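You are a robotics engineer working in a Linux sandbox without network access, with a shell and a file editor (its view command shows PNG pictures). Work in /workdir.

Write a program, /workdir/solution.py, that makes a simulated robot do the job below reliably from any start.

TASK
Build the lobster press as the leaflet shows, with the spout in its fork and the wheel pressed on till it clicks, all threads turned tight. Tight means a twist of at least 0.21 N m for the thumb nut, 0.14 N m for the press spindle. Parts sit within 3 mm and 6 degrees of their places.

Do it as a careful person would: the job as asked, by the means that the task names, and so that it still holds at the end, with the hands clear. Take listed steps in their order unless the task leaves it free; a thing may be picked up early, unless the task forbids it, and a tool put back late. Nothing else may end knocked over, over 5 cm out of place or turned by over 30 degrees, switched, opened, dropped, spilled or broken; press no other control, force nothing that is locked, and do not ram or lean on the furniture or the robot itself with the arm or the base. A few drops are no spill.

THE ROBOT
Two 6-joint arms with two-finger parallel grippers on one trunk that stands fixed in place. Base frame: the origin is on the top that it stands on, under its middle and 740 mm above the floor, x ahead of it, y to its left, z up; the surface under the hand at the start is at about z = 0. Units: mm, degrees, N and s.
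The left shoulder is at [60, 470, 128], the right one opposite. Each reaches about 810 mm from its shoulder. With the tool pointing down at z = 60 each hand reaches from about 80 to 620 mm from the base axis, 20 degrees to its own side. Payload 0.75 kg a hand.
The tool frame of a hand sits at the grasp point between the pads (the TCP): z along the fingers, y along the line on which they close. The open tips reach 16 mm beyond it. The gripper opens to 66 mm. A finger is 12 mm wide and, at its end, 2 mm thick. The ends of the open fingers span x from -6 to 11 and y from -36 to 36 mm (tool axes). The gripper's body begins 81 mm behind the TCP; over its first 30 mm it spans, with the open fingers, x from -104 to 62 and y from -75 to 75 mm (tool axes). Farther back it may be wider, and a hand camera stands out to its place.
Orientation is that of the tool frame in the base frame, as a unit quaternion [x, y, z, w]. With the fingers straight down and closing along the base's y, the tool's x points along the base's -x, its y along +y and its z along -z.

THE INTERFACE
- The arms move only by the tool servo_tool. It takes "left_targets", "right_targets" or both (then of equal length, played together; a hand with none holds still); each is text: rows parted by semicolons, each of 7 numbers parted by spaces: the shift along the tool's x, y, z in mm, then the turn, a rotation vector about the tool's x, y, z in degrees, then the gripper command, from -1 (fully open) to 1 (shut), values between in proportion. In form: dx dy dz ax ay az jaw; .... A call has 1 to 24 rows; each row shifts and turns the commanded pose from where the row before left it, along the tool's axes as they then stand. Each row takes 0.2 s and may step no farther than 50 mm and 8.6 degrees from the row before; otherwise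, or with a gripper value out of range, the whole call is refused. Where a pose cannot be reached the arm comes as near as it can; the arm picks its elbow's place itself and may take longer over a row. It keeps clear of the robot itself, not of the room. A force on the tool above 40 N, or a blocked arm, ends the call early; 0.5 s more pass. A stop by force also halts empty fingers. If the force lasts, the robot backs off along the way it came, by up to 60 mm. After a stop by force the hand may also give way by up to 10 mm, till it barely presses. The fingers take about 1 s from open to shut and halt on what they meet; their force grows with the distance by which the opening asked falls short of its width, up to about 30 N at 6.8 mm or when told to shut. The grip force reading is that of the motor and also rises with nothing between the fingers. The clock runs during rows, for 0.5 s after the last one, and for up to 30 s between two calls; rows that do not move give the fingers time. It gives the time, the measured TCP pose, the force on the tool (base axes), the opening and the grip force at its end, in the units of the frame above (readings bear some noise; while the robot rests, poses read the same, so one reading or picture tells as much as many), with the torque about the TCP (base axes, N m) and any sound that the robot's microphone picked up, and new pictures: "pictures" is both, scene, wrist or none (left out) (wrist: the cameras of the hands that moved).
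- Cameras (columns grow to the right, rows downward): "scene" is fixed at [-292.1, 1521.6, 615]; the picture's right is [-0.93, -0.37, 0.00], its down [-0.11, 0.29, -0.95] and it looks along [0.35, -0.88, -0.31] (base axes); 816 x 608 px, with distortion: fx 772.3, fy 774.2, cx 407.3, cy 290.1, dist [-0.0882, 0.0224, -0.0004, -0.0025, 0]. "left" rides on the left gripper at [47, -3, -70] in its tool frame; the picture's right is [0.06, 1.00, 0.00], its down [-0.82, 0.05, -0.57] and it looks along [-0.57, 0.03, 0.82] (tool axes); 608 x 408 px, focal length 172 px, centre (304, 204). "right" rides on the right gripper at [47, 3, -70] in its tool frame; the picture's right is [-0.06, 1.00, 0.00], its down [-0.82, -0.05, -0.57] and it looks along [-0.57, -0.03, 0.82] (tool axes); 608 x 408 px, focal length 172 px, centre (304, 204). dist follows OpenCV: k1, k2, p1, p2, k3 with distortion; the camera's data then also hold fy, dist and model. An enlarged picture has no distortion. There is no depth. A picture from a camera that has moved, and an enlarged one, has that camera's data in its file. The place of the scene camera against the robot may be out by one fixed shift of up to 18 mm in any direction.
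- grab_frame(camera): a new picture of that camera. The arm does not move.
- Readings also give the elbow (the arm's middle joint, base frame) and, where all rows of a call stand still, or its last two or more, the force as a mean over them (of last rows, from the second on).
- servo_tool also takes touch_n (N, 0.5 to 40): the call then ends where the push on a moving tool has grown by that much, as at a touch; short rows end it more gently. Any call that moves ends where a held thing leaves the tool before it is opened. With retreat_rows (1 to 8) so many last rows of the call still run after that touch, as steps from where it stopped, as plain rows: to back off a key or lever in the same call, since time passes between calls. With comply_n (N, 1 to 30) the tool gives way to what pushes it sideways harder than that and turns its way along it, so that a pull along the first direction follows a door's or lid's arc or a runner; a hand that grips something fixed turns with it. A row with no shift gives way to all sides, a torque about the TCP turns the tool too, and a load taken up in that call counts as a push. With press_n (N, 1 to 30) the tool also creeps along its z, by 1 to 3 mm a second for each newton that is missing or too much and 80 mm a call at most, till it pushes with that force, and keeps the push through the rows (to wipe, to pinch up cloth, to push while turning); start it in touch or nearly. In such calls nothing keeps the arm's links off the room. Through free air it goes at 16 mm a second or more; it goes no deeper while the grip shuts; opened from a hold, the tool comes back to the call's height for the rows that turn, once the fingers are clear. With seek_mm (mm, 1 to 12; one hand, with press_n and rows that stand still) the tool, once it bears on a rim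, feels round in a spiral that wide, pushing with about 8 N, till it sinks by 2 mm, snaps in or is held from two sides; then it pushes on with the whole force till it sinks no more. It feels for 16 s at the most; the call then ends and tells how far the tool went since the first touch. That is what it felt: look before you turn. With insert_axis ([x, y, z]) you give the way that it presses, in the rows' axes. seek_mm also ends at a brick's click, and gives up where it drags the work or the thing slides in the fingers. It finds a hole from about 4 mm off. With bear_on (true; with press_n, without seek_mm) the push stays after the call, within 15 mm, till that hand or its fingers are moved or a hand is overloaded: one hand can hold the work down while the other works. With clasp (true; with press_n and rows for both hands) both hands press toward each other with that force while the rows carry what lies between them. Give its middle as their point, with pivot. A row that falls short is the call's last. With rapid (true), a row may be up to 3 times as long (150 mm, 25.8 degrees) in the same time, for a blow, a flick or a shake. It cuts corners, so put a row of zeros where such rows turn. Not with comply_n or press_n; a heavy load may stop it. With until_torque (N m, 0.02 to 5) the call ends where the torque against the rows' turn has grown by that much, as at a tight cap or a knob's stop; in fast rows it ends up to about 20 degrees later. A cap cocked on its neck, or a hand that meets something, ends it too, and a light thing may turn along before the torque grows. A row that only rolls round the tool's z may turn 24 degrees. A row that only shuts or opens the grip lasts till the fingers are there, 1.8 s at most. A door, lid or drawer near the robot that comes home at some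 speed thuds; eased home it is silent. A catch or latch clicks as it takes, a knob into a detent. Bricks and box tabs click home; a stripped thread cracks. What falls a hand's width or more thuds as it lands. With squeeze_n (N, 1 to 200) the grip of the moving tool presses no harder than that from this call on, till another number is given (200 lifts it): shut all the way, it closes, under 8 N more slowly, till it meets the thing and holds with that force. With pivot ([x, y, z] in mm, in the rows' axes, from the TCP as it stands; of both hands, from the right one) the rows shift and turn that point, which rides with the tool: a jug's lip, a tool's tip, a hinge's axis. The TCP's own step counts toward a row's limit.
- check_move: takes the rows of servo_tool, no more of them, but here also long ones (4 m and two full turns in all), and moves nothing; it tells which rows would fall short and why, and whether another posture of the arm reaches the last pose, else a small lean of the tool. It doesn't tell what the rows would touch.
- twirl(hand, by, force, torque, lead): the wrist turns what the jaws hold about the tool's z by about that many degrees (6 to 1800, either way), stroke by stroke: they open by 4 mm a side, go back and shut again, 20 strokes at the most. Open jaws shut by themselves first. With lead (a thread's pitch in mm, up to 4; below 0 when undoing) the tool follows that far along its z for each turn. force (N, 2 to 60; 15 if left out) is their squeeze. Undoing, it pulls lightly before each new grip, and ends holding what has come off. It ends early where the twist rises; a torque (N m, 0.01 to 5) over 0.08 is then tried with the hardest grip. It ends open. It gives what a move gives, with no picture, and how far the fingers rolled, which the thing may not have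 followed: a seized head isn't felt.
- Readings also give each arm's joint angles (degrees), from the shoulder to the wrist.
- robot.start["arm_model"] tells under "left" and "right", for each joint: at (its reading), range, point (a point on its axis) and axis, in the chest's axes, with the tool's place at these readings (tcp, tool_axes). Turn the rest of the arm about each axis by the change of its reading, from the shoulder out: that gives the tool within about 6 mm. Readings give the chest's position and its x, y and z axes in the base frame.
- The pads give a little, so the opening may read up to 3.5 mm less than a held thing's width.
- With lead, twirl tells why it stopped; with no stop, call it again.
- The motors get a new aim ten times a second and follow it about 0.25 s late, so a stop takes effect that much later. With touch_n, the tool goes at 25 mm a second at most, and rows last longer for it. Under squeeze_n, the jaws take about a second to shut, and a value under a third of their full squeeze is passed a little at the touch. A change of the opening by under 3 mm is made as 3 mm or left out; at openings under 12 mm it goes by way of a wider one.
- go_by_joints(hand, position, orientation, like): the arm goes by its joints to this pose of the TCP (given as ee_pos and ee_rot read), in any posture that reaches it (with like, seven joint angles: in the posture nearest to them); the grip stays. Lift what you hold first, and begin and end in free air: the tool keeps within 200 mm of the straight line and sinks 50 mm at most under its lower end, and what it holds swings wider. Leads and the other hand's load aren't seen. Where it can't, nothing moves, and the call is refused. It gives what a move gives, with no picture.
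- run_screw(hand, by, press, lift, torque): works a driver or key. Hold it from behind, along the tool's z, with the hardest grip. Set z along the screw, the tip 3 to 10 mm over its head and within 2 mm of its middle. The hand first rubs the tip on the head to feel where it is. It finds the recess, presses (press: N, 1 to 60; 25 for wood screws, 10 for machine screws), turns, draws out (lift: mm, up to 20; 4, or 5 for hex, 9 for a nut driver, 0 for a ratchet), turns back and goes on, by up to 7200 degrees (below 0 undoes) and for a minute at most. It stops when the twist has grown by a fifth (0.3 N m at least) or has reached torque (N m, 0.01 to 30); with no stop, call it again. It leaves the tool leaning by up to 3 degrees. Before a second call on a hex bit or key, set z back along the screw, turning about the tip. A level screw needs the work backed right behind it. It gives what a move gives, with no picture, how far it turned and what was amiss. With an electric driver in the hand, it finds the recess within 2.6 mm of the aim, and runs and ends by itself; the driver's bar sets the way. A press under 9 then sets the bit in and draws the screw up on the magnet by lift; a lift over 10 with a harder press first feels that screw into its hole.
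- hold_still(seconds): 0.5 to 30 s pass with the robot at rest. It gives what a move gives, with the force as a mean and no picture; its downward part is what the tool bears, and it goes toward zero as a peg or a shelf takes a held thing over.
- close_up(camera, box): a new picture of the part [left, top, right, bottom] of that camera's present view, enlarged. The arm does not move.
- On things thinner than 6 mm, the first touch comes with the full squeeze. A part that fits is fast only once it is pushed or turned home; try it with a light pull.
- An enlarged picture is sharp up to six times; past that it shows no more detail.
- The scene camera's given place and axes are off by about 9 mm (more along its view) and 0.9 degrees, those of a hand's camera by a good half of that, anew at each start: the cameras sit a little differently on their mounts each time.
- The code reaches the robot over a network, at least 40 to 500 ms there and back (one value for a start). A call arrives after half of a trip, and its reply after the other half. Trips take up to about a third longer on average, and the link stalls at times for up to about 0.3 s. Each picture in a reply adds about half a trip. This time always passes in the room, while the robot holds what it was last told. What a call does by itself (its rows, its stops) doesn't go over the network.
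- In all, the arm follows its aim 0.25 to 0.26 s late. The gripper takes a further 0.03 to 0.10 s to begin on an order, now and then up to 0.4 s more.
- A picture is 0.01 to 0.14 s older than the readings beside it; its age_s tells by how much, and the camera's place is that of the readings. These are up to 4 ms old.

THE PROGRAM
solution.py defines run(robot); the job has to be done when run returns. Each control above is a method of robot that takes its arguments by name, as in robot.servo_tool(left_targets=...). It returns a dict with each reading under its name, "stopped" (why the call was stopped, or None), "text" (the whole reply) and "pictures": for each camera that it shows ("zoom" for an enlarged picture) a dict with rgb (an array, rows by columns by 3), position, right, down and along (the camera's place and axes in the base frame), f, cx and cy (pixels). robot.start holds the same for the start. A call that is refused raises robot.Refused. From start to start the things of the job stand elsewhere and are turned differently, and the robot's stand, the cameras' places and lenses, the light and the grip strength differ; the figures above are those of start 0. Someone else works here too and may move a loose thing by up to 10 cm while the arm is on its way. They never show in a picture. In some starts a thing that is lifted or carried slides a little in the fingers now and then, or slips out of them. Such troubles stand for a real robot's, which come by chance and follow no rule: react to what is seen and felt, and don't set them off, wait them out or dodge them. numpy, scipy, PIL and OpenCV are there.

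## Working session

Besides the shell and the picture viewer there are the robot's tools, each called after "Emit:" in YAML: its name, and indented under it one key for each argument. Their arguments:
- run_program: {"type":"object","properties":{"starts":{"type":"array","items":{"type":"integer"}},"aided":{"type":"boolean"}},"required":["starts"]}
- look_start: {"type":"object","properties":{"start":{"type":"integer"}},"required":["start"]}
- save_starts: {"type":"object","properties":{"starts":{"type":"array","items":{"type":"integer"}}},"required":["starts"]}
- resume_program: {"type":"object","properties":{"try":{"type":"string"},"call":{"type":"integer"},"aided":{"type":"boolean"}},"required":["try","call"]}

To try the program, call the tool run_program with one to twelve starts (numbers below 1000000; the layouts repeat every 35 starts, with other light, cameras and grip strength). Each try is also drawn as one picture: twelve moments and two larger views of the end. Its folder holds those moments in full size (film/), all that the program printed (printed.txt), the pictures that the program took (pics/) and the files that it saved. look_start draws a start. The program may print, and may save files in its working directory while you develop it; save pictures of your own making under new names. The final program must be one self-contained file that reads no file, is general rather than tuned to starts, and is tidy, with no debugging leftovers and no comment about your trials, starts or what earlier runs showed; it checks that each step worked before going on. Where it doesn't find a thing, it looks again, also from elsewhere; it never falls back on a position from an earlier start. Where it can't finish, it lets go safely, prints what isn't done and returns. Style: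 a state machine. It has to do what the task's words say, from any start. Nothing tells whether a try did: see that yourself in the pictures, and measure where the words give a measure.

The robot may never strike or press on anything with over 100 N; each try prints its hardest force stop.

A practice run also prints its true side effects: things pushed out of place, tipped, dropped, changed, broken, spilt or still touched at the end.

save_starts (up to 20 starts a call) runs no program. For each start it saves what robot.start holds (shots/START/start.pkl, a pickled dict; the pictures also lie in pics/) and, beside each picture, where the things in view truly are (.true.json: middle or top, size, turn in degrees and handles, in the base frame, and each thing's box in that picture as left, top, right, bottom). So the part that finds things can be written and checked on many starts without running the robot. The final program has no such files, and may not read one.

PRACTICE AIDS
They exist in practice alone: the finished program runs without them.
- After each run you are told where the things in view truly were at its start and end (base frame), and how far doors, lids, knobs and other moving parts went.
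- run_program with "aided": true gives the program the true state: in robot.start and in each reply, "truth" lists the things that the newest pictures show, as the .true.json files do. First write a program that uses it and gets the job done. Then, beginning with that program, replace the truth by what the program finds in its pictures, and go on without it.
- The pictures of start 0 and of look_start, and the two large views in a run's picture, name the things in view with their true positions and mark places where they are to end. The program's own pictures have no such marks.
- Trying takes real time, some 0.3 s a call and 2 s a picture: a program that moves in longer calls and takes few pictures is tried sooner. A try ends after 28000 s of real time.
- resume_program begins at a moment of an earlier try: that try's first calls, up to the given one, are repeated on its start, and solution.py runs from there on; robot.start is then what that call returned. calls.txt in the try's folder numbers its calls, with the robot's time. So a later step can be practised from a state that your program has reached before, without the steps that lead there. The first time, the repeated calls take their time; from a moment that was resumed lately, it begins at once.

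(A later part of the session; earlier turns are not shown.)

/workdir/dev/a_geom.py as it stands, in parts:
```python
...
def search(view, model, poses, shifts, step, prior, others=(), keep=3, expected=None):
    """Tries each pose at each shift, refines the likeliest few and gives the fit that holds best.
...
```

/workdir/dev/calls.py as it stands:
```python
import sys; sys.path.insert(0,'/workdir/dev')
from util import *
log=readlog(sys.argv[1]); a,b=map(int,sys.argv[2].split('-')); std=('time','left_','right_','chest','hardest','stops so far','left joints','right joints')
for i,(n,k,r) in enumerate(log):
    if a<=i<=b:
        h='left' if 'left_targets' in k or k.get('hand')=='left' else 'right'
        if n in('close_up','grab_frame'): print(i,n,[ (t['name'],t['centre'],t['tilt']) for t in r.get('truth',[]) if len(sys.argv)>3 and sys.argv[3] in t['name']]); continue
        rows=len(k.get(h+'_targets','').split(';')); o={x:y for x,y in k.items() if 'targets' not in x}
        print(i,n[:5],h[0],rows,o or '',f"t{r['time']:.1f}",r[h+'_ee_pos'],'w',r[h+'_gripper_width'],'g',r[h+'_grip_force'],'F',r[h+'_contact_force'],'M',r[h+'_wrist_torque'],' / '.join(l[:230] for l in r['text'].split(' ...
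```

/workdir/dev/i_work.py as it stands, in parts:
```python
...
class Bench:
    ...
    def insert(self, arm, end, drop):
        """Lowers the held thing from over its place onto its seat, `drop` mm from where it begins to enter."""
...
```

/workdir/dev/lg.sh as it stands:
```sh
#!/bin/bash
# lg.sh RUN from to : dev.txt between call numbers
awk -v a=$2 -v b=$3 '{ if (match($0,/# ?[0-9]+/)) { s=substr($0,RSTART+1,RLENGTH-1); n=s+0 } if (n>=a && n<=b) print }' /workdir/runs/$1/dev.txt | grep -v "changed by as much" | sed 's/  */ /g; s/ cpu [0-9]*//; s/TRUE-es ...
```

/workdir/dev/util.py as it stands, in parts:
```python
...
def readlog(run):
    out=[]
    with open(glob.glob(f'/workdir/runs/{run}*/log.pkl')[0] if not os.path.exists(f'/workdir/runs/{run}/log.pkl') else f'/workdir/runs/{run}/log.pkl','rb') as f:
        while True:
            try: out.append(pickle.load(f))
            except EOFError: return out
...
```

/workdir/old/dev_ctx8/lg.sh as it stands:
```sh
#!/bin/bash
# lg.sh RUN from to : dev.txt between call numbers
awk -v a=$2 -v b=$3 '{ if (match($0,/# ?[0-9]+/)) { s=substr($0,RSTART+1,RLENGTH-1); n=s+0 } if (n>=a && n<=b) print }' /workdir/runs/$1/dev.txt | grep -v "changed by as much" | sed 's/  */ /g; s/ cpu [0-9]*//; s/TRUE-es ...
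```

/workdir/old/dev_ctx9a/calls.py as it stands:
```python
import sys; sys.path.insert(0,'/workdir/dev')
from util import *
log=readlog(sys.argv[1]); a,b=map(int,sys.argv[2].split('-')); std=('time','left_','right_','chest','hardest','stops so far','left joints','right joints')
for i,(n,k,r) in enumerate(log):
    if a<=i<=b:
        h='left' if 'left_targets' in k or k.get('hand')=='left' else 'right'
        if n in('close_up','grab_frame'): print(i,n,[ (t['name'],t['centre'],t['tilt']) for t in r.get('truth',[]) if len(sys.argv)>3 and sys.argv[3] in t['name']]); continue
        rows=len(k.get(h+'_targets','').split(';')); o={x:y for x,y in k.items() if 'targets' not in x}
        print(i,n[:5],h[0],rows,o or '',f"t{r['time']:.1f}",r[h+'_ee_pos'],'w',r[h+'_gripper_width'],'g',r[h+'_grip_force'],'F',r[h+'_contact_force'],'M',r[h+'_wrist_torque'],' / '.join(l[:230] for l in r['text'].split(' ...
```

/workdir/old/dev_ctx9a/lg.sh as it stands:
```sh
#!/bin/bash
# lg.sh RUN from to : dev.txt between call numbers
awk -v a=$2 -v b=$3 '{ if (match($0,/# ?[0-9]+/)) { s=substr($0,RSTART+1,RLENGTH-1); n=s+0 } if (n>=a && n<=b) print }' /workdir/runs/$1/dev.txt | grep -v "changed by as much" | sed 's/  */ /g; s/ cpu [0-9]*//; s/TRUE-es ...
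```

View /workdir/v/a.png

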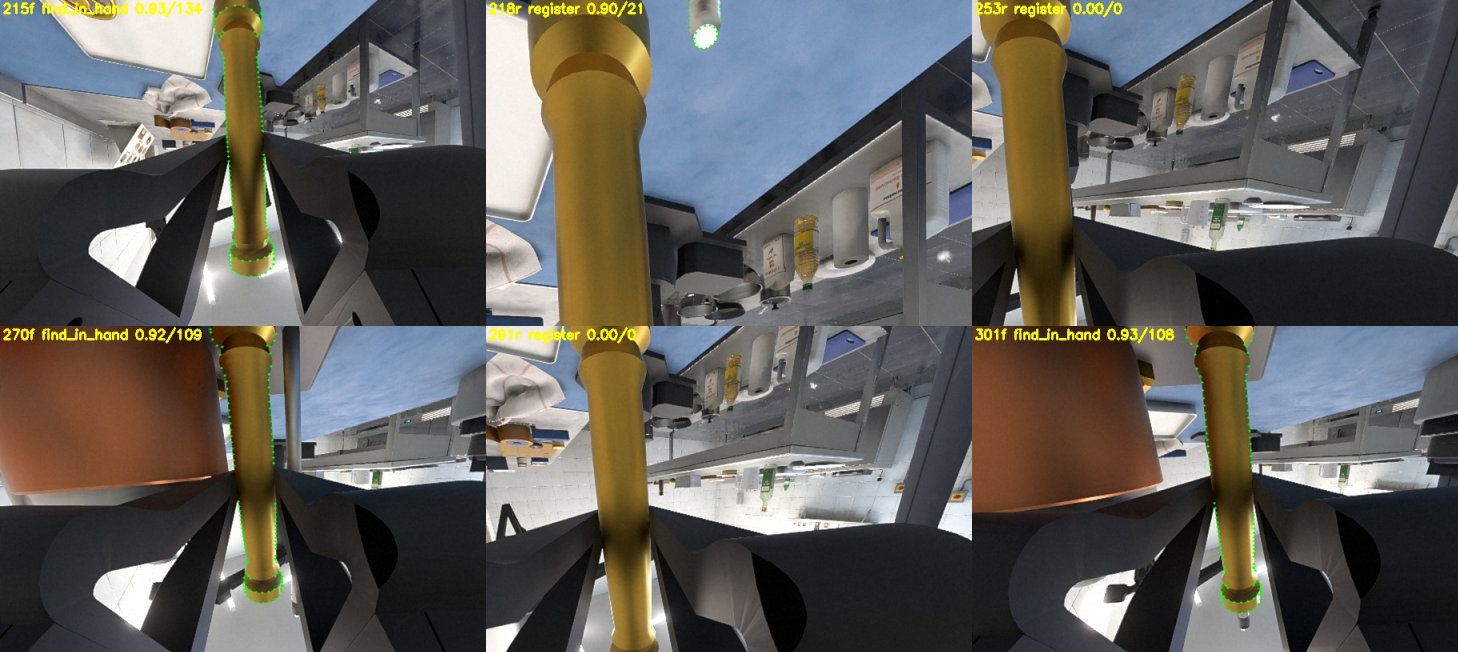

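```bash
cd /workdir; dev/lg.sh 037_start7 58 196 125 | grep -v "register\|^FASTEN\|^CHOOSE\|^CHECK"; grep -n "strokes\|^TIGHTEN\|STOP stopped.*force" runs/037_start7/dev.txt | grep -v "changed by as much" | cut -c1-140
```

```text
 #59 hunt spindle 0.17 [ 268. -294. 39.] t2 | 0.11 [ 253. -319. 42.] t4 T [ 13.3 -7.7 -20.4] tilt 90/2
 #59 hunt spindle 0.50 [ 284. -302. 20.] t91 | 0.27 [ 306. -322. 9.] t92 T [-2.7 0.1 -0.7] tilt 90/91
 #59 hunt pot 0.64 [296. 330. 33.] t1 | 0.08 [424. 233. 38.] t2 T [-2.3 -1. 2.1] tilt 0/1
 #59 hunt wheel 0.65 [421. 236. 17.] t1 | 0.65 [421. 236. 17.] t1 T [-3.3 0.2 2.2] tilt 0/1
 #59 hunt plunger 0.68 [422. 355. 25.] t1 | 0.14 [317. 503. 25.] t0 T [-5.4 0.6 -0. ] tilt 0/1
 #59 hunt basket 0.57 [286. 209. 44.] t1 | 0.17 [295. 194. 46.] t0 T [-2.7 -1.5 2.1] tilt 0/1
 route 0.0 left open 24.0 direct lean 0->0
TAKE pot #59 t 125
 #62 recheck share 0.85/171 grade 0.69 T [-2.2 -0.4 2.6] tilt 0/0
 # 67 STOP stopped in row 4 (left hand): the held thing left the tool; the commanded pose is now the measured one
!! TROUBLE #67 take: a part slipped out of the left hand
RECOVER pot #67 t 147
FIND pot #70 t 152
 #72 hunt pot 0.62 [295. 328. 31.] t4 | 0.14 [271. 343. 40.] t1 T [-3.7 -0.4 4.4] tilt 0/4
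 #76 hunt pot 0.62 [293. 328. 31.] t0 | 0.15 [299. 347. 28.] t5 T [-1.8 -0.2 3.6] tilt 0/0
 route 0.0 left open 24.0 direct lean 0->0
TAKE pot #76 t 161
 #78 recheck share 0.88/170 grade 0.80 T [-2.3 1.3 2.6] tilt 0/0
 #84 in hand w 3.0 share 0.74/129 moved [-0.0 0.6 -0.1 -0.8 -0.5 0.2] T [-2.8 1.3 3.1] tilt 1/1
CARRY pot #84 t 174
 #86 in hand w 3.0 share 0.83/133 moved [-0.1 -0.1 2.7 -0.0 0.0 -0.5] T [-0.7 -2. 2.3] tilt 1/1
 #97 lower left -2.9 [0.1 -0.8 -2.9 -0.2 -0.1 -0.1] F [ 0.9 -0.8 -2.4] w 3.0
 #98 in hand w 3.0 share 0.74/123 moved [-0.0 -0.2 -1.2 0.4 -0.1 0.3] T [ 0.1 -2.3 1.4] tilt 0/1
 #103 centred [ 0.1 0.2 -1.5]
 #107 seated False share 0.88/162 grade 0.80 [-1.0 0.6 -2.4 -0.1 0.1 0.1] T [-1.8 -1.6 0. ] tilt 0/0
 #109 seated True share 0.92/195 grade 0.59 [0.3 1.0 -1.3 0.1 -0.1 0.2] T [-1.8 -1.6 0. ] tilt 0/0
 route 0.0 left open 24.0 direct lean 0->0
TAKE basket #109 t 200
 #111 recheck share 0.88/144 grade 0.70 T [-3. -1.6 2.4] tilt 0/0
 #117 in hand w 2.7 share 0.69/116 moved [-1.4 1.0 0.5 -0.5 -0.1 0.0] T [-4.1 -1.2 2.9] tilt 1/0
CARRY basket #117 t 211
 # 118 STOP stopped in row 5 (left hand): the held thing left the tool; the commanded pose is now the measured one
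!! TROUBLE #118 carry: a part slipped out of the left hand
RECOVER basket #118 t 213
 #123 follow_press share 0.84/376 T [-1.8 -0.1 0. ] tilt 0/0
FIND basket #123 t 220
 #125 hunt basket 0.43 [367. 198. 39.] t6 | 0.40 [359. 201. 55.] t4 T [-7.4 4.2 13.6] tilt 12/6
 #129 hunt basket 0.46 [363. 199. 47.] t4 | 0.27 [395. 216. 45.] t2 T [-2.7 2.7 6.5] tilt 12/4
 route 0.0 left open 24.0 direct lean 0->0
TAKE basket #129 t 228
 #131 recheck share 0.28/139 grade 0.32 T [0.1 2.7 6.6] tilt 12/0
!! TROUBLE #137 take: the fingers met something on their way to the basket
RECOVER basket #137 t 240
 #142 follow_press share 0.83/376 T [-1.8 -0.1 0. ] tilt 0/0
FIND basket #142 t 247
 #144 hunt basket 0.52 [365. 195. 41.] t4 | 0.43 [363. 197. 57.] t5 T [-3.1 4.7 12. ] tilt 11/4
 #148 hunt basket 0.54 [363. 195. 44.] t5 | 0.30 [370. 205. 40.] t3 T [-1.1 5.4 9.5] tilt 11/5
 route 0.0 left open 24.0 direct lean 0->0
TAKE basket #148 t 255
 #150 recheck share 0.38/141 grade 0.36 T [2.8 4.2 6.3] tilt 11/0
!! TROUBLE #155 take: the fingers met something on their way to the basket
RECOVER basket #155 t 265
FIND basket #157 t 270
 #159 hunt basket 0.51 [367. 195. 42.] t4 | 0.47 [363. 194. 53.] t4 T [-4.7 4.3 11.4] tilt 11/4
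 #163 hunt basket 0.53 [364. 194. 44.] t5 | 0.25 [400. 218. 40.] t2 T [-2.3 4.9 9.1] tilt 11/5
 route 0.0 left open 24.0 direct lean 0->0
TAKE basket #163 t 277
 #165 recheck share 0.43/138 grade 0.42 T [1.3 2.7 7.3] tilt 11/0
!! TROUBLE #170 take: the fingers met something on their way to the basket
RECOVER basket #170 t 287
FIND basket #173 t 292
 #175 hunt basket 0.66 [366. 199. 50.] t10 | 0.45 [364. 196. 60.] t5 T [-4.2 0.1 3.2] tilt 11/10
 #179 hunt basket 0.54 [364. 194. 43.] t4 | 0.24 [399. 218. 44.] t3 T [-1.7 5. 9.8] tilt 11/4
 route 0.0 left open 24.0 direct lean 0->0
TAKE basket #179 t 299
 #181 recheck share 0.49/144 grade 0.41 T [-0.4 4.4 7. ] tilt 11/0
 #194 in hand w 3.0 share 0.68/105 moved [-11.4 -2.2 -3.5 1.6 -8.7 0.1] T [-1.7 3.7 5.7] tilt 8/7
CARRY basket #194 t 317
 #196 in hand w 2.7 share 0.86/108 moved [-0.2 3.7 -1.0 -2.1 -0.1 -0.3] T [-0.8 -0.6 2.4] tilt 4/4
519:TIGHTEN nut #900 t 1173 cpu 129
520:  #900 strokes left lean 8 span 156.0 turned 0
549:TIGHTEN nut #1040 t 1483 cpu 136
550:  #1040 strokes left lean 8 span 216.0 turned 12
563:   # 1160 STOP stopped in row 2 (right hand): the force on the tool passed its limit at 40 N (the readings are from after the
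571:TIGHTEN spindle #1168 t 1760 cpu 139
572:  #1168 strokes left lean 0 span 332.0 turned 0
```

```bash
cd /workdir; cat > dev/slips.py <<'E'
import sys,glob; sys.path.insert(0,'/workdir/dev')
from util import *
for d in sorted(sum((glob.glob(f'/workdir/runs/{p}_*') for p in sys.argv[1:]),[])):
    log=readlog(d.split('/')[-1]); last={}; ng=0
    for i,(n,k,r) in enumerate(log):
        for h in('left','right'):
            if h+'_targets' in k:
                j=float(k[h+'_targets'].split()[-1])
                if j==1 and last.get(h+'j')!=1: last[h]=(r['time'],np.array(r[h+'_ee_pos']),r[h+'_gripper_width'],i)
                last[h+'j']=j
                if 'left the tool' in (r['stopped'] or ''):
                    t,p,w,i0=last[h]; print(d.split('/')[-1],i,r['tag'],h,'w',w,f"dt {r['time']-t:.1f}",'moved',(np.array(r[h+'_ee_pos'])-p).round(),'z',r[h+'_ee_pos'][2])
E
python3 dev/slips.py 036 037; sed -n 140,240p dev/d_parts.py; dev/lg.sh 037_start7 800 900 125 | grep -v "register\|^FASTEN\|^CHOOSE\|^CHECK"
```

```text
036_start0 129 take left w 3.1 dt 3.3 moved [-2.  1. 46.] z 155.4
036_start0 180 carry left w 21.1 dt 5.6 moved [ -7. -68.  79.] z 118.4
036_start13 217 carry left w 21.1 dt 5.2 moved [  14. -125.   99.] z 138.0
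036_start13 235 carry left w 21.1 dt 5.2 moved [ -1. -50. 108.] z 147.4
036_start13 508 take right w 26.7 dt 2.1 moved [ 2.  1. 28.] z 44.4
036_start13 526 set_down right w 26.5 dt 4.5 moved [ 9. 20. 99.] z 115.7
037_start26 123 carry left w 21.1 dt 4.2 moved [  4. -28.  71.] z 112.8
037_start7 67 take left w 3.0 dt 2.6 moved [-1. -2. 41.] z 94.0
037_start7 118 carry left w 2.7 dt 4.7 moved [ -1. -45. 112.] z 200.3
037_start7 812 set_down right w 38.4 dt 5.2 moved [-0.  0. 38.] z 57.4
037_start9 625 take right w 29.0 dt 2.4 moved [-1. -1. 26.] z 50.5


def wheel_kind():
    hub = Lathe([(0, 0), (11.8, 0, SHARP), (11.8, 28.5), (11, 29.3, SHARP), (0, 29.3)], step=3)
    spokes = [Lathe([(2.6, 11.8), (2.6, 36)], pose((0, 0, 15), about(UP, a) @ about((0, 1, 0), 90)))
              for a in range(0, 360, 60)]
    return Kind("wheel", [hub, Torus(40, 4, 15), *spokes], [drum(12, 0, 30), drum(46, 11, 19)], BRASS, 60, 2.5)


def tray_kind(name, period, shapes=(), solids=()):
    corners = np.array([(125, 135, 13), (-125, 135, 13), (-125, -135, 13), (125, -135, 13)])
    sides = list(zip(corners, np.roll(corners, -1, 0)))
    rim = Wire([(a + 0.06 * (b - a), b + 0.06 * (a - b), unit(np.cross(b - a, UP)), 25) for a, b in sides])
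    walls = [Solid((a + b) / 2 * (0.985, 0.985, 0.55), np.abs(b - a) / 2 + (2.5, 2.5, 7)) for a, b in sides]
    sheets = [Block(around((a + b) / 2 * (0.983, 0.984, 0.48), *(np.abs(b - a) / 2 + (1.8, 1.8, 6.2))), step=999)
              for a, b in sides]
    return Kind(name, [rim, *sheets, *shapes], [cuboid((-124, 124), (-134, 134), (0, TRAY_FLOOR)), *walls, *solids],
                period=period)


def drainer_kind():
    rests = [((x - 4, x + 4), (-17, 27), (TRAY_FLOOR, 14)) for x in (-50, 50)]
    socket = Lathe([(12.5, TRAY_FLOOR), (12.5, 34, SHARP), (5.5, 34, SHARP), (5.5, 20)], pose((75, 90, 0)))
    pegs = [drum(4, 0, 34, x, 90) for x in (-75, 0)]
    return tray_kind("drainer", 360, [socket, *(Block(box(*r), keep=lambda a: abs(a[1]) > 0.5) for r in rests)],
                     [*(cuboid(*r) for r in rests), tube(6, 12.5, 0, 34, 75, 90), *pegs])


def leaflet_kind():
    board = [(x, y + dy, z) for x in (-210, 210) for y, z in ((-95, 2), (36, 265)) for dy in (0, 1)]
    foot = Block(box((-210, 210), (-90, 96), (0, 2)), keep=lambda a: False)
    slab = Solid((0, -12, 124), (210, 20, 147), about((1, 0, 0), -26.5))
    return Kind("leaflet", [Block(board, step=10), foot], [slab, cuboid((-210, 210), (-10, 96), (0, 130))], period=360)


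TRAY, DRAINER, LEAFLET = tray_kind("tray", 180), drainer_kind(), leaflet_kind()
BASE, POT, BASKET, PLUNGER, COLUMN = base_kind(), pot_kind(), basket_kind(), plunger_kind(), column_kind()
YOKE, NUT, SPINDLE, WHEEL = yoke_kind(), nut_kind(), spindle_kind(), wheel_kind()
POT_ENDS = Model(*POT.model.shapes[1:])
STACKED = (POT, BASKET, PLUNGER)
STANDING = (*STACKED, COLUMN, NUT)


class Group:
    """Several things seen as one model in a given frame."""

    def __init__(self, things, frame):
        self.members = [(thing.kind.model, inverse(frame) @ thing.T) for thing in things]

    def all_edges(self, eye):
        parts = []
        for model, T in self.members:
            points, sight, outward = model.all_edges(apply(inverse(T), eye))
            parts.append((apply(T, points), sight @ T[:3, :3].T, outward @ T[:3, :3].T))
        return tuple(np.vstack(column) for column in zip(*parts))

    def hides(self, points, eye):
        hidden = np.zeros(len(points), bool)
        for model, T in self.members:
            hidden[~hidden] = model.hides(apply(inverse(T), points[~hidden]), apply(inverse(T), eye))
        return hidden


class Thing:
    """A thing in the room, at its pose."""

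    def __init__(self, kind, T):
        self.kind, self.T = kind, T

    @property
    def middle(self):
        return apply(self.T, self.kind.middle)

    @property
    def skin(self):
        return apply(self.T, self.kind.skin)

    @property
    def surroundings(self):
        return self.middle + (self.skin - self.middle) * (1.15 + 8 / self.kind.size)

    @property
    def bounds(self):
        corners = apply(self.T, self.kind.corners)
        return corners.min(0), corners.max(0)

    @property
    def tilt(self):
        return angle(self.T[:3, 2], UP)

    @property
    def core(self):
        return apply(self.T, self.kind.solids[0].frame[:3, 3])

    def distance(self, points):
        local = apply(inverse(self.T), points)
        return np.min([solid.distance(local) for solid in self.kind.solids], axis=0)
 route 2.2 right open 56.6 direct lean 20->20
TAKE yoke #802 t 1041
 #804 recheck share 0.74/234 grade 0.74 T [-1.6 -0.3 0.9] tilt 0/2
 #811 in hand w 39.1 share 0.82/201 moved [-3.1 0.1 5.3 2.6 -2.1 -8.6] T [ -4.2 -3. -25. ] tilt 2/2
CARRY yoke #811 t 1052
SET_DOWN yoke #811 t 1052
 # 812 STOP stopped in row 1 (right hand): the held thing left the tool; the commanded pose is now the measured one
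!! TROUBLE #812 set_down: a part slipped out of the right hand
RECOVER yoke #812 t 1054
 #818 follow_press share 0.83/480 T [-1.8 -0.1 0. ] tilt 0/0
FIND yoke #818 t 1064
 #820 hunt yoke 0.75 [148. -63. 11.] t5 | 0.70 [149. -67. 20.] t6 T [-0.6 0.8 -0. ] tilt 0/5
 #824 hunt yoke 0.73 [148. -62. 11.] t5 | 0.34 [148. -62. 12.] t4 T [-1. -0.4 0.2] tilt 0/5
 route 2.0 right open 56.6 direct lean 16->20
TAKE yoke #824 t 1073
 #826 recheck share 0.84/300 grade 0.69 T [-1.3 -0.1 1.3] tilt 0/0
 #833 in hand w 38.8 share 0.75/179 moved [1.3 -0.4 -0.7 -1.0 -0.5 -2.9] T [-0.9 -0.7 1. ] tilt 1/1
CARRY yoke #833 t 1085
 #835 in hand w 38.0 share 0.81/176 moved [0.1 -0.1 0.7 -1.3 0.6 -4.5] T [-0.5 -0.6 1.2] tilt 2/2
 #850 lower left 7.1 [-0.9 0.4 7.1 1.6 -0.2 -0.8] F [1.1 2.9 1.8] w 37.6
 # 851 STOP stopped in row 3 (right hand): it sank and bears again, or is held from two sides; the commanded pose is now t
 #853 lower left 0.3 [-0.3 -0.6 0.3 1.7 -0.2 -1.3] F [0.7 2.2 5.4] w 38.0
 #854 in hand w 38.0 share 0.87/173 moved [0.1 -0.0 0.1 0.1 -0.1 -1.0] T [-0.2 -0.5 0.6] tilt 2/1
 #858 seated True share 0.84/286 grade 0.65 [-0.8 0.5 -0.7 0.5 -0.0 0.1] T [-0.8 -0.1 0. ] tilt 0/0
 route 3.5 right open 40.0 direct lean 10->10
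 route 3.4 right open 40.0 direct lean 10->10
TAKE nut #858 t 1116
 #860 recheck share 0.63/99 grade 0.61 T [12.6 13.2 1.1] tilt 0/0
!! TROUBLE #864 take: the fingers missed the nut
RECOVER nut #864 t 1125
FIND nut #867 t 1130
 #869 hunt nut 0.53 [ 351. -121. 14.] t2 | 0.00 [ 382. -146. 18.] t1 T [-3.1 0.5 3.8] tilt 0/2
 #869 hunt nut 0.35 [ 352. -122. 17.] t89 | 0.34 [ 350. -122. 15.] t93 T [-4.2 2.5 0.9] tilt 0/89
 #873 hunt nut 0.47 [ 349. -120. 13.] t0 | 0.03 [ 358. -143. 12.] t4 T [-1.2 -0.4 4.8] tilt 0/0
 #873 hunt nut 0.26 [ 351. -119. 10.] t92 | 0.26 [ 347. -120. 9.] t93 T [-3.4 -0.7 7.8] tilt 0/92
 route 3.5 right open 40.0 direct lean 10->10
 route 3.4 right open 40.0 direct lean 10->10
TAKE nut #873 t 1139
 #875 recheck share 0.62/100 grade 0.55 T [-1.1 0.3 0.5] tilt 0/0
 #883 in hand w 27.0 share 0.84/92 moved [-0.4 -0.3 1.3 0.1 0.1 0.0] T [-1.6 -0.4 2.4] tilt 0/1
CARRY nut #883 t 1155
 #885 in hand w 27.0 share 0.79/92 moved [0.1 -0.0 -0.2 0.1 -0.0 0.0] T [-0.3 0. 3.4] tilt 1/1
 #897 lower left -3.1 [-0.5 0.3 -3.1 0.4 -0.1 0.1] F [1.4 3.3 6.6] w 27.0
TIGHTEN nut #900 t 1173
 #900 strokes left lean 8 span 156.0 turned 0
```

```bash
cd /workdir; dev/lg.sh 037_start7 1140 1300 125 | grep -v "^FASTEN\|^CHOOSE\|^CHECK"; python3 dev/calls.py 037_start7 1155-1168 zzz | cut -c1-330 | sed 's/the force on the tool changed by as much as was asked.*//'; sed -n '/^def refine/,$p' dev/a_geom.py
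```

```text
 #1140 recheck share 0.62/110 grade 0.51 T [-1.9 -1.5 0.1] tilt 90/90
 #1146 in hand w 28.9 share 0.67/87 moved [0.1 0.2 1.0 -0.1 0.2 -0.1] T [-2.4 -0.7 1.4] tilt 90/90
CARRY spindle #1146 t 1717
 #1148 in hand w 28.9 share 0.76/79 moved [3.5 -0.6 2.4 -0.8 3.2 1.9] T [-0.1 -1.3 0.9] tilt 2/2
 #1150 register share 0.82/102 [-2.2 0.1 0. ]
 # 1160 STOP stopped in row 2 (right hand): the force on the tool passed its limit at 40 N (the readings are from after the
 #1162 lower left 4.9 [1.6 0.2 4.9 0.9 -0.1 -0.5] F [-0.4 -1.8 2.1] w 28.9
 #1165 lower left 4.2 [-0.6 -2.5 4.2 1.6 -0.1 -1.3] F [-0.8 -2.7 5.5] w 28.9
TIGHTEN spindle #1168 t 1760
 #1168 strokes left lean 0 span 332.0 turned 0
 # 1198 STOP stopped in row 14 (left hand): the torque grew by the amount asked; the commanded pose is now the measured one
 #1202 nip 0.28 turned 1095 left 0.0
 #1207 nip 0.28 turned 1098 left 0.0
 route 0.4 left open 40.6 direct lean 10->10
TAKE wheel #1211 t 1872
 #1213 recheck share 0.68/228 grade 0.55 T [-4. 1.7 5.6] tilt 16/7
 #1215 recheck share 0.73/228 grade 0.62 T [-4.4 1.3 3.6] tilt 16/12
 #1223 in hand w 23.2 share 0.55/159 moved [4.7 1.4 -0.2 -3.9 11.4 -3.4] T [-3.7 1.7 3.3] tilt 0/1
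CARRY wheel #1223 t 1888
 #1225 in hand w 23.2 share 0.68/160 moved [0.2 0.1 0.3 -1.0 -0.3 0.6] T [-1.9 -1.4 0.9] tilt 2/2
 #1227 register share 0.82/374 [ 0.7 1. -0.3]
 #1239 lower left -1.0 [-0.3 -0.7 -1.0 -0.7 -0.3 -0.1] F [-0.5 -0.3 -1.9] w 23.2
dev stop
1155 servo r 1  t1728.3 [272.0, 32.0, 247.2] w 28.9 g 33.3 F [-0.7, 0.7, -1.7] M [-0.02, 0.05, -0.03] 
1156 servo r 1  t1729.1 [271.3, 31.1, 246.9] w 28.9 g 32.2 F [-0.5, -0.4, -2.2] M [0.06, -0.03, 0.01] 
1157 servo r 1  t1729.8 [272.7, 32.5, 247.8] w 28.9 g 32.9 F [1.3, 1.1, 0.5] M [-0.1, 0.0, 0.03] 
1158 servo r 2 {'touch_n': 9.0} t1731.1 [272.5, 32.0, 232.8] w 28.9 g 32.8 F [2.5, 3.7, 0.2] M [-0.08, -0.05, 0.06] 
1159 servo r 1 {'touch_n': 9.0} t1731.9 [272.5, 32.0, 230.7] w 28.9 g 32.7 F [2.7, 3.6, 0.3] M [-0.01, -0.03, 0.01] 
1160 servo r 2 {'touch_n': 12.0} t1734.0 [273.4, 31.6, 211.2] w 28.9 g 32.9 F [-0.8, 1.8, -1.4] M [-0.03, 0.07, 0.04] stopped in row 2 (right hand): the force on the tool passed its limit at 40 N (the readings are from after the stop); the commanded pose is now the measured one
1161 servo r 1 {'touch_n': 7.0} t1735.3 [274.0, 31.9, 210.5] w 28.9 g 33.4 F [0.0, -1.6, 2.7] M [0.03, 0.11, 0.06] stopped in row 1 (right hand): 
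1162 servo r 1 {'touch_n': 9.1} t1736.7 [274.0, 31.9, 210.5] w 28.9 g 32.7 F [-0.4, -1.8, 2.1] M [0.0, 0.07, 0.04] stopped in row 1 (right hand): 
1163 servo r 3 {'press_n': 8, 'seek_mm': 6, 'insert_axis': [-0.6059319393801531, -0.003954847249513296, 0.7955066586913269]} t1754.1 [273.5, 31.7, 209.6] w 28.9 g 33.0 F [0.3, 4.4, 11.1] M [-0.14, 0.19, 0.1] the right tool went since the first touch: [-0.5, 0.1, -0.7]
1164 servo r 1 {'touch_n': 7.0} t1755.3 [273.6, 31.8, 209.7] w 28.9 g 32.9 F [-0.6, -1.4, 4.7] M [-0.18, 0.09, 0.07] stopped in row 1 (right hand): 
1165 servo r 1 {'touch_n': 9.1} t1756.6 [273.7, 31.9, 209.7] w 28.9 g 32.8 F [-0.8, -2.7, 5.5] M [-0.24, 0.11, 0.12] stopped in row 1 (right hand): 
1166 servo r 1  t1757.6 [275.7, 32.3, 209.1] w 46.7 g 0.2 F [1.7, 2.1, 0.5] M [-0.1, 0.12, 0.01] 
1167 servo r 4  t1758.9 [275.4, 4.8, 241.9] w 46.7 g 0.0 F [2.6, 2.8, 0.8] M [0.09, -0.01, -0.03] 
1168 servo r 1  t1759.9 [275.2, 4.3, 241.8] w 65.7 g 0.0 F [2.5, 4.0, 0.9] M [-0.05, 0.02, 0.0] 
def refine(views, model, T, prior, others=(), spreads=(6, 4, 2.5, 1.5, 1.2), expected=None):
    """Pull the model's pose onto the edges in the pictures; spreads are the search widths in pixels."""
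    expected = T if expected is None else expected
    for spread in spreads:
        points, slope, miss, weight = (np.concatenate(a) for a in
                                       zip(*(measure(view, model, T, others, spread) for view in views)))
        if len(miss) < 4:
            return Fit(T, np.zeros(0), np.zeros((6, 6)), np.zeros(6))
        J = lever(points, slope, T[:3, 3])
        d, information = robust_step(J, miss, weight, spread, prior, gap(T, expected))
        T = nudged(T, d)
    return Fit(T, weight * (np.abs(miss - J @ d) < 1.3), information, prior @ gap(expected, T))


def search(view, model, poses, shifts, step, prior, others=(), keep=3, expected=None):
    """Tries each pose at each shift, refines the likeliest few and gives the fit that holds best.

    Where a pose is expected, a fit has to hold the better the farther it lies from there.
    """
    def toll(T, shift=0.0):
        d = gap(T if expected is None else expected, T)
        distance = np.hypot(np.linalg.norm(d[:3] + shift, axis=-1), np.degrees(np.linalg.norm(d[3:])))
        return np.minimum(0.007 * distance, 0.0 if expected is None else 0.08)

    scores = np.array([sweep(view, model, T, shifts, step) for T in poses])
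    starts = [(k, scores[k].argmax()) for k in np.argsort(-scores.max(1))[:keep]]
    starts.append(divmod((scores - [1.5 * toll(T, shifts) for T in poses]).argmax(), len(shifts)))
    fits = []
    for k, j in dict.fromkeys(starts):
        T = shifted(poses[k], shifts[j])
        width = np.clip(step * view.f / max(view.local(T[:3, 3])[2], 30), 3, 12)
        fits.append(refine([view], model, T, prior, others, np.geomspace(width, 1.2, 6), poses[k]))
    plenty = 0.6 * max(fit.count for fit in fits) + 1
    return max(fits, key=lambda fit: fit.clarity * min(fit.count / plenty, 1) - toll(fit.T))
```

```bash
cd /workdir; cat > dev/stats.py <<'E'
import sys,glob,re,collections
L=collections.defaultdict(list); S=collections.defaultdict(list); H=collections.defaultdict(list); N=collections.defaultdict(list); R=collections.defaultdict(list)
for d in sorted(sum((glob.glob(f'/workdir/runs/{p}_*') for p in sys.argv[1:]),[])):
    kind=None; cur=[]
    for l in open(d+'/dev.txt'):
        m=re.match(r'([A-Z_]+) (\w+) #',l)
        if m:
            if cur: L[kind].append('>'.join(cur)); cur=[]
            kind=m[2]
        if 'lower left' in l: cur.append(f"{float(l.split('left')[1].split()[0]):.0f}")
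        if ' seated ' in l: v=re.search(r'\[(.*?)\]',l)[1].split(); S[kind].append(f'{(float(v[0])**2+float(v[1])**2)**.5:.1f}/{float(v[2]):.0f}')
        if ' nip ' in l: N[kind].append(l.split()[2])
        if ' register ' in l: R[kind].append(int(re.search(r'/(\d+)',l)[1]))
for k in L: print(k,'left:',' '.join(L[k]))
for k in S: print(k,'seated xy/z:',' '.join(S[k]))
for k in N: print(k,'nip:',' '.join(N[k]))
for k in R: print(k,'reg counts',sorted(R[k])[:8])
E
python3 dev/stats.py 037
```

```text
pot left: -3 -4 -0 -1 -4 -3 -3 -2 -1 -2 -3 -2
basket left: -1 -3 -2 -2 -3 -3 -2 -1 -2 -3 -2
plunger left: 1 1 3 2 2 1 2 2 2 2
column left: 0 2 -1 -2 0 169>4 -1 0 164>90 161>-1 -1 -1 0 1 -0 0 1 0 -2 -2 0 0
yoke left: 0 5>-1 0 0 -0 -0 1 1 7>0 1
nut left: -3 -3 -4 -3 2>-3 -3 2>-4 2>-5 -4 -4 4>-3 -3 -1 -2 -3 3>-3 -3 -3 -3 -3
spindle left: 0 0 -0 0 -0 0 -0 -1 5>4 -0
wheel left: -2 -2 -2 -1 -1 -2 -2 -0 -1 -2
pot seated xy/z: 1.7/-3 1.8/-1 1.2/-3 0.4/-2 1.9/-2 1.7/-1 2.0/-3 2.4/-2 1.1/-3 0.9/-1 0.6/-3 0.5/-1 1.3/-1 1.7/-3 1.0/-2 1.4/-2 0.7/-3 1.0/-2 1.2/-2 1.0/-1 1.0/-2
basket seated xy/z: 0.0/-2 0.8/-2 0.4/-1 0.5/-1 1.4/-2 4.0/-2 3.4/-2 2.6/-2 0.8/-1 0.3/-2 1.9/-2 1.4/-1 1.1/-2 0.2/-1
plunger seated xy/z: 0.7/1 1.3/2 1.4/2 1.5/2 1.3/1 1.5/1 0.6/2 2.0/1 1.4/2 2.3/1 2.3/0 1.3/2
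column seated xy/z: 1.5/-0 2.3/0 0.8/-1 1.3/-1 1.0/0 1.4/-0 2.4/0 1.2/-0 1.2/-1 1.8/-1 3.3/0 2.6/0 0.9/-0 0.7/-0 2.0/-1 0.9/-1 1.6/-1 1.5/-1 1.0/-1 0.9/-1
yoke seated xy/z: 1.2/-0 0.5/-0 0.6/-0 0.6/-0 2.1/1 2.2/0 0.8/0 0.6/-0 0.9/-1 1.1/1
nut nip: 0.00 0.34 0.35 0.35 0.35 0.35 0.38 0.38 0.35 0.37 0.42 0.00 0.13 0.09 0.42 0.42 0.41 0.40 0.37 0.37 0.36 0.35 0.33 0.35 0.37 0.33 0.34 0.39 0.43 0.36 0.00 0.07 0.36 0.40 0.39 0.36 0.34 0.38 0.26 0.40 0.46 0.37 0.35 0.34 0.39 0.00 0.34 0.38
spindle nip: 0.27 0.26 0.25 0.26 0.00 0.29 0.31 0.27 0.27 0.30 0.29 0.29 0.28 0.40 0.26 0.26 0.27 0.28 0.28 0.26 0.30
pot reg counts [117, 134, 134, 139, 149, 150, 156, 159]
basket reg counts [107, 128, 132, 138, 140, 144, 152, 153]
plunger reg counts [86, 92, 95, 95, 103, 103, 106, 106]
column reg counts [0, 0, 0, 21, 32, 34, 36, 37]
yoke reg counts [115, 137, 150, 166, 174, 198, 208, 212]
nut reg counts [134, 159, 167, 170, 187, 192, 194, 203]
spindle reg counts [86, 102, 111, 181, 203, 208, 268, 271]
wheel reg counts [273, 307, 337, 374, 376, 391, 409, 477]
```

```bash
cd /workdir; cat dev/t_hand2.py dev/state.py; sed -n '/^class Fit/,/^def refine/p' dev/a_geom.py; grep -n "^def \|^class " dev/a_geom.py dev/util.py | cut -d: -f3- | tr '\n' ';' | cut -c1-2500
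```

```text
import sys,re; sys.path.insert(0,'/workdir/dev')
from t_hand import *
class A: pass
for r in runs(sys.argv[1]):
    log=readlog(r); out=[]; txt=open(f'/workdir/runs/{r}/dev.txt').read(); F={f['n']:f for f in fits(r) if f['name']=='find_in_hand'}; cnt=0
    for m in re.finditer(r'#(\d+) in hand w ([\d.]+) share ([\d.]+)/\d+ moved \[([^\]]+)\] TRUE-est \[([^\]]+)\] tilt (\d+)/(\d+)',txt):
        n=int(m[1]); f=F[n]; kind=KN[f['kind']]
        if len(sys.argv)>2 and kind.name not in sys.argv[2:]: continue
        d=np.array(m[4].split(),float); d[3:]=np.radians(d[3:]); v=view_of(log,f); t=true(log,n,kind,f['T'])
        if log[n][2]['tag']=='carry' and 'lower left' in txt[max(m.start()-200,0):m.start()].split('\n')[-2]: continue
        new=inverse(f['tool'])@f['T']; old=pose(new[:3,3]-d[:3],turn(-d[3:])@new[:3,:3])
        a=A(); a.tool=f['tool']; a.look=lambda p:v; a.load=Hold(Thing(kind,f['T']),None,old); sh=Bench.find_in_hand(None,a); th=a.load.thing; cnt+=1
        ch=apart(th.T,f['T'])
        if ch[0]>1.2 or abs(th.tilt-t['tilt'])>2.2 or sh<.55: out.append(f"{n}{kind.name[:3]} sh{m[3]}>{sh:.2f} t{t['tilt']}:{m[7]}>{th.tilt:.0f} e{np.array(m[5].split(),float).round().astype(int).tolist()}>{(t['centre']-th.middle).round().astype(int).tolist()}".replace(', ',','))
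    print(r,cnt,' | '.join(out),flush=True)
import sys,glob,os; sys.path.insert(0,'/workdir/dev')
from util import *
from k_job import *
exec(open('/workdir/dev/truthroom.py').read())
class Rb: pass
def load_state(run,t=None):
    fs=sorted(glob.glob(f'/workdir/runs/{run}/state_*.pkl'),key=lambda f:float(f.split('_')[-1][:-4])); g=globals()
    f=fs[-1] if t is None else min(fs,key=lambda f:abs(float(f.split('_')[-1][:-4])-t))
    class U(pickle.Unpickler):
        def persistent_load(s,p): return Rb() if p=='robot' else g[p.split(':')[-1]]
    return U(open(f,'rb')).load()
def runs(n): return sorted((os.path.basename(d) for d in glob.glob(f'/workdir/runs/{n}_start*')),key=lambda r:int(r.split('start')[1]))
if __name__=='__main__':
  for r in runs(sys.argv[1]):
    s=int(r.split('start')[1]); j=load_state(r); out=[]; worst=0
    for th in j.room.things[1:]:
        t=min((t for t in truth(s) if NAME.get(t['name']) is th.kind),key=lambda t:np.linalg.norm(th.middle-t['centre']),default=None)
        if t is None: out.append('no truth for '+th.kind.name); continue
        e=t['centre']-th.middle; y=wrap((heading(th.T[:3,0])-t['yaw'])*360/th.kind.period)*th.kind.period/360 if th.kind.period>60 else wrap(heading(th.T[:3,0])-t['yaw']) if th.kind is POT else 0
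        if np.linalg.norm(e[:2])>11 or abs(e[2])>4.5 and th.kind is not LEAFLET or abs(th.tilt-t['tilt'])>4 or abs(y)>4: out.append(f"{th.kind.name} {e.round()} tilt {t['tilt']}/{th.tilt:.0f} yaw {y:.0f}")
    print(s,len(j.room.things),'MISSING '+str([t.kind.name for t in j.room.missing]) if j.room.missing else '',' | '.join(out))
class Fit:
    """A fitted pose, how clearly each of the model's edge points is found at it, and what they tell about it."""

    def __init__(self, T, found, information, pull):
        self.T, self.count, self.information, self.pull = T, len(found), information, pull
        self.share, self.clarity = (float(np.sum(marks) / max(len(found), 1)) for marks in (found > 0.15, found))


def belief(shift, tilt, yaw=None, height=None):
    """Information matrix of a pose known to these spreads (mm and degrees)."""
    spreads = [shift, shift, shift if height is None else height,
               *np.radians([tilt, tilt, tilt if yaw is None else yaw])]
    return np.diag(np.array(spreads) ** -2.0)


def measure(view, model, T, others, spread):
    """Edge points, how each one's pixel moves with it, and where and how clearly the picture has its edge."""
    _, points, pixels, normals = view.outline(model, T, others)
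    if len(points) < 4:
        return np.zeros((0, 3)), np.zeros((0, 3)), np.zeros(0), np.zeros(0)
    miss, weight = nearest_edges(view.contrast(pixels, normals, int(2.5 * spread) + 2), spread)
    c = view.local(points)
    slope = np.c_[normals, -(normals * c[:, :2]).sum(1) / c[:, 2]] * (view.f / c[:, 2:])
    return points, slope @ view.camera[:3, :3].T, miss, weight


def lever(points, slope, origin):
    """How the pixels move with a nudge about this origin."""
    return np.c_[slope, np.cross(points - origin, slope)]


def robust_step(J, miss, weight, spread, prior, pull):
    """The step that best explains the misses while outliers lose their weight, and its information."""
    d = np.zeros(J.shape[1])
    for _ in range(6):
        w = weight / (1 + ((miss - J @ d) / (0.6 * spread)) ** 2) ** 2 / (1.0 + 0.25 * spread ** 2)
        information = J.T @ (J * w[:, None])
        d = np.linalg.solve(information + prior, J.T @ (w * miss) + prior @ pull)
    return d, information


def refine(views, model, T, prior, others=(), spreads=(6, 4, 2.5, 1.5, 1.2), expected=None):
def turn(v):;def turn_of(R):;def about(axis, degrees):;def unit(v):;def pose(p=(0, 0, 0), R=None):;def upright(p, yaw=0.0):;def inverse(T):;def apply(T, points):;def shifted(T, shift):;def lifted(T, height):;def backed(T, distance):;def pivoted(T, point, R):;def nudged(T, d):;def gap(A, B):;def apart(A, B):;def heading(v):;def level(degrees):;def wrap(degrees):;def angle(a, b):;def facing(yaw, lean=0.0):;class Lathe:;class Block:;class Torus(Lathe):;class Dome(Lathe):;class Wire:;def box(x, y, z):;def around(point, x, y, z=0.0):;class Model:;class View:;def nearest_edges(strength, spread):;def edge_maps(view):;def spread_maps(view, radius):;def sweep(view, model, T, shifts, step, most=120):;def lattice(reach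, step, u=(1, 0, 0), v=(0, 1, 0)):;class Fit:;def belief(shift, tilt, yaw=None, height=None):;def measure(view, model, T, others, spread):;def lever(points, slope, origin):;def robust_step(J, miss, weight, spread, prior, pull):;def refine(views, model, T, prior, others=(), spreads=(6, 4, 2.5, 1.5, 1.2), expected=None):;def search(view, model, poses, shifts, step, prior, others=(), keep=3, expected=None):;def load(run,n,kind='*'):;def draw(v,items,sc=1.0,img=None,col=(0,255,0),r=0.8):;def grid(ims,cols,out):;def label(im,t): cv2.putText(im,str(t),(3,16),0,0.55,(0,255,255),2); return im;def truth(start): return json.load(open(f'/workdir/shots/{start%35}/pics/000_scene.true.json'))['things'];def mount(v,h,w=66.):;def runviews(run):;def locate(v,m,T,reach=40,prior=None,others=()):;def readlog(run):;def pics(log,tag=None):;def survey_views(run,tags=('survey','side','leaflet')):;def ortho(v,T,z,xr,yr,s=2):;def tpose(t):;
```

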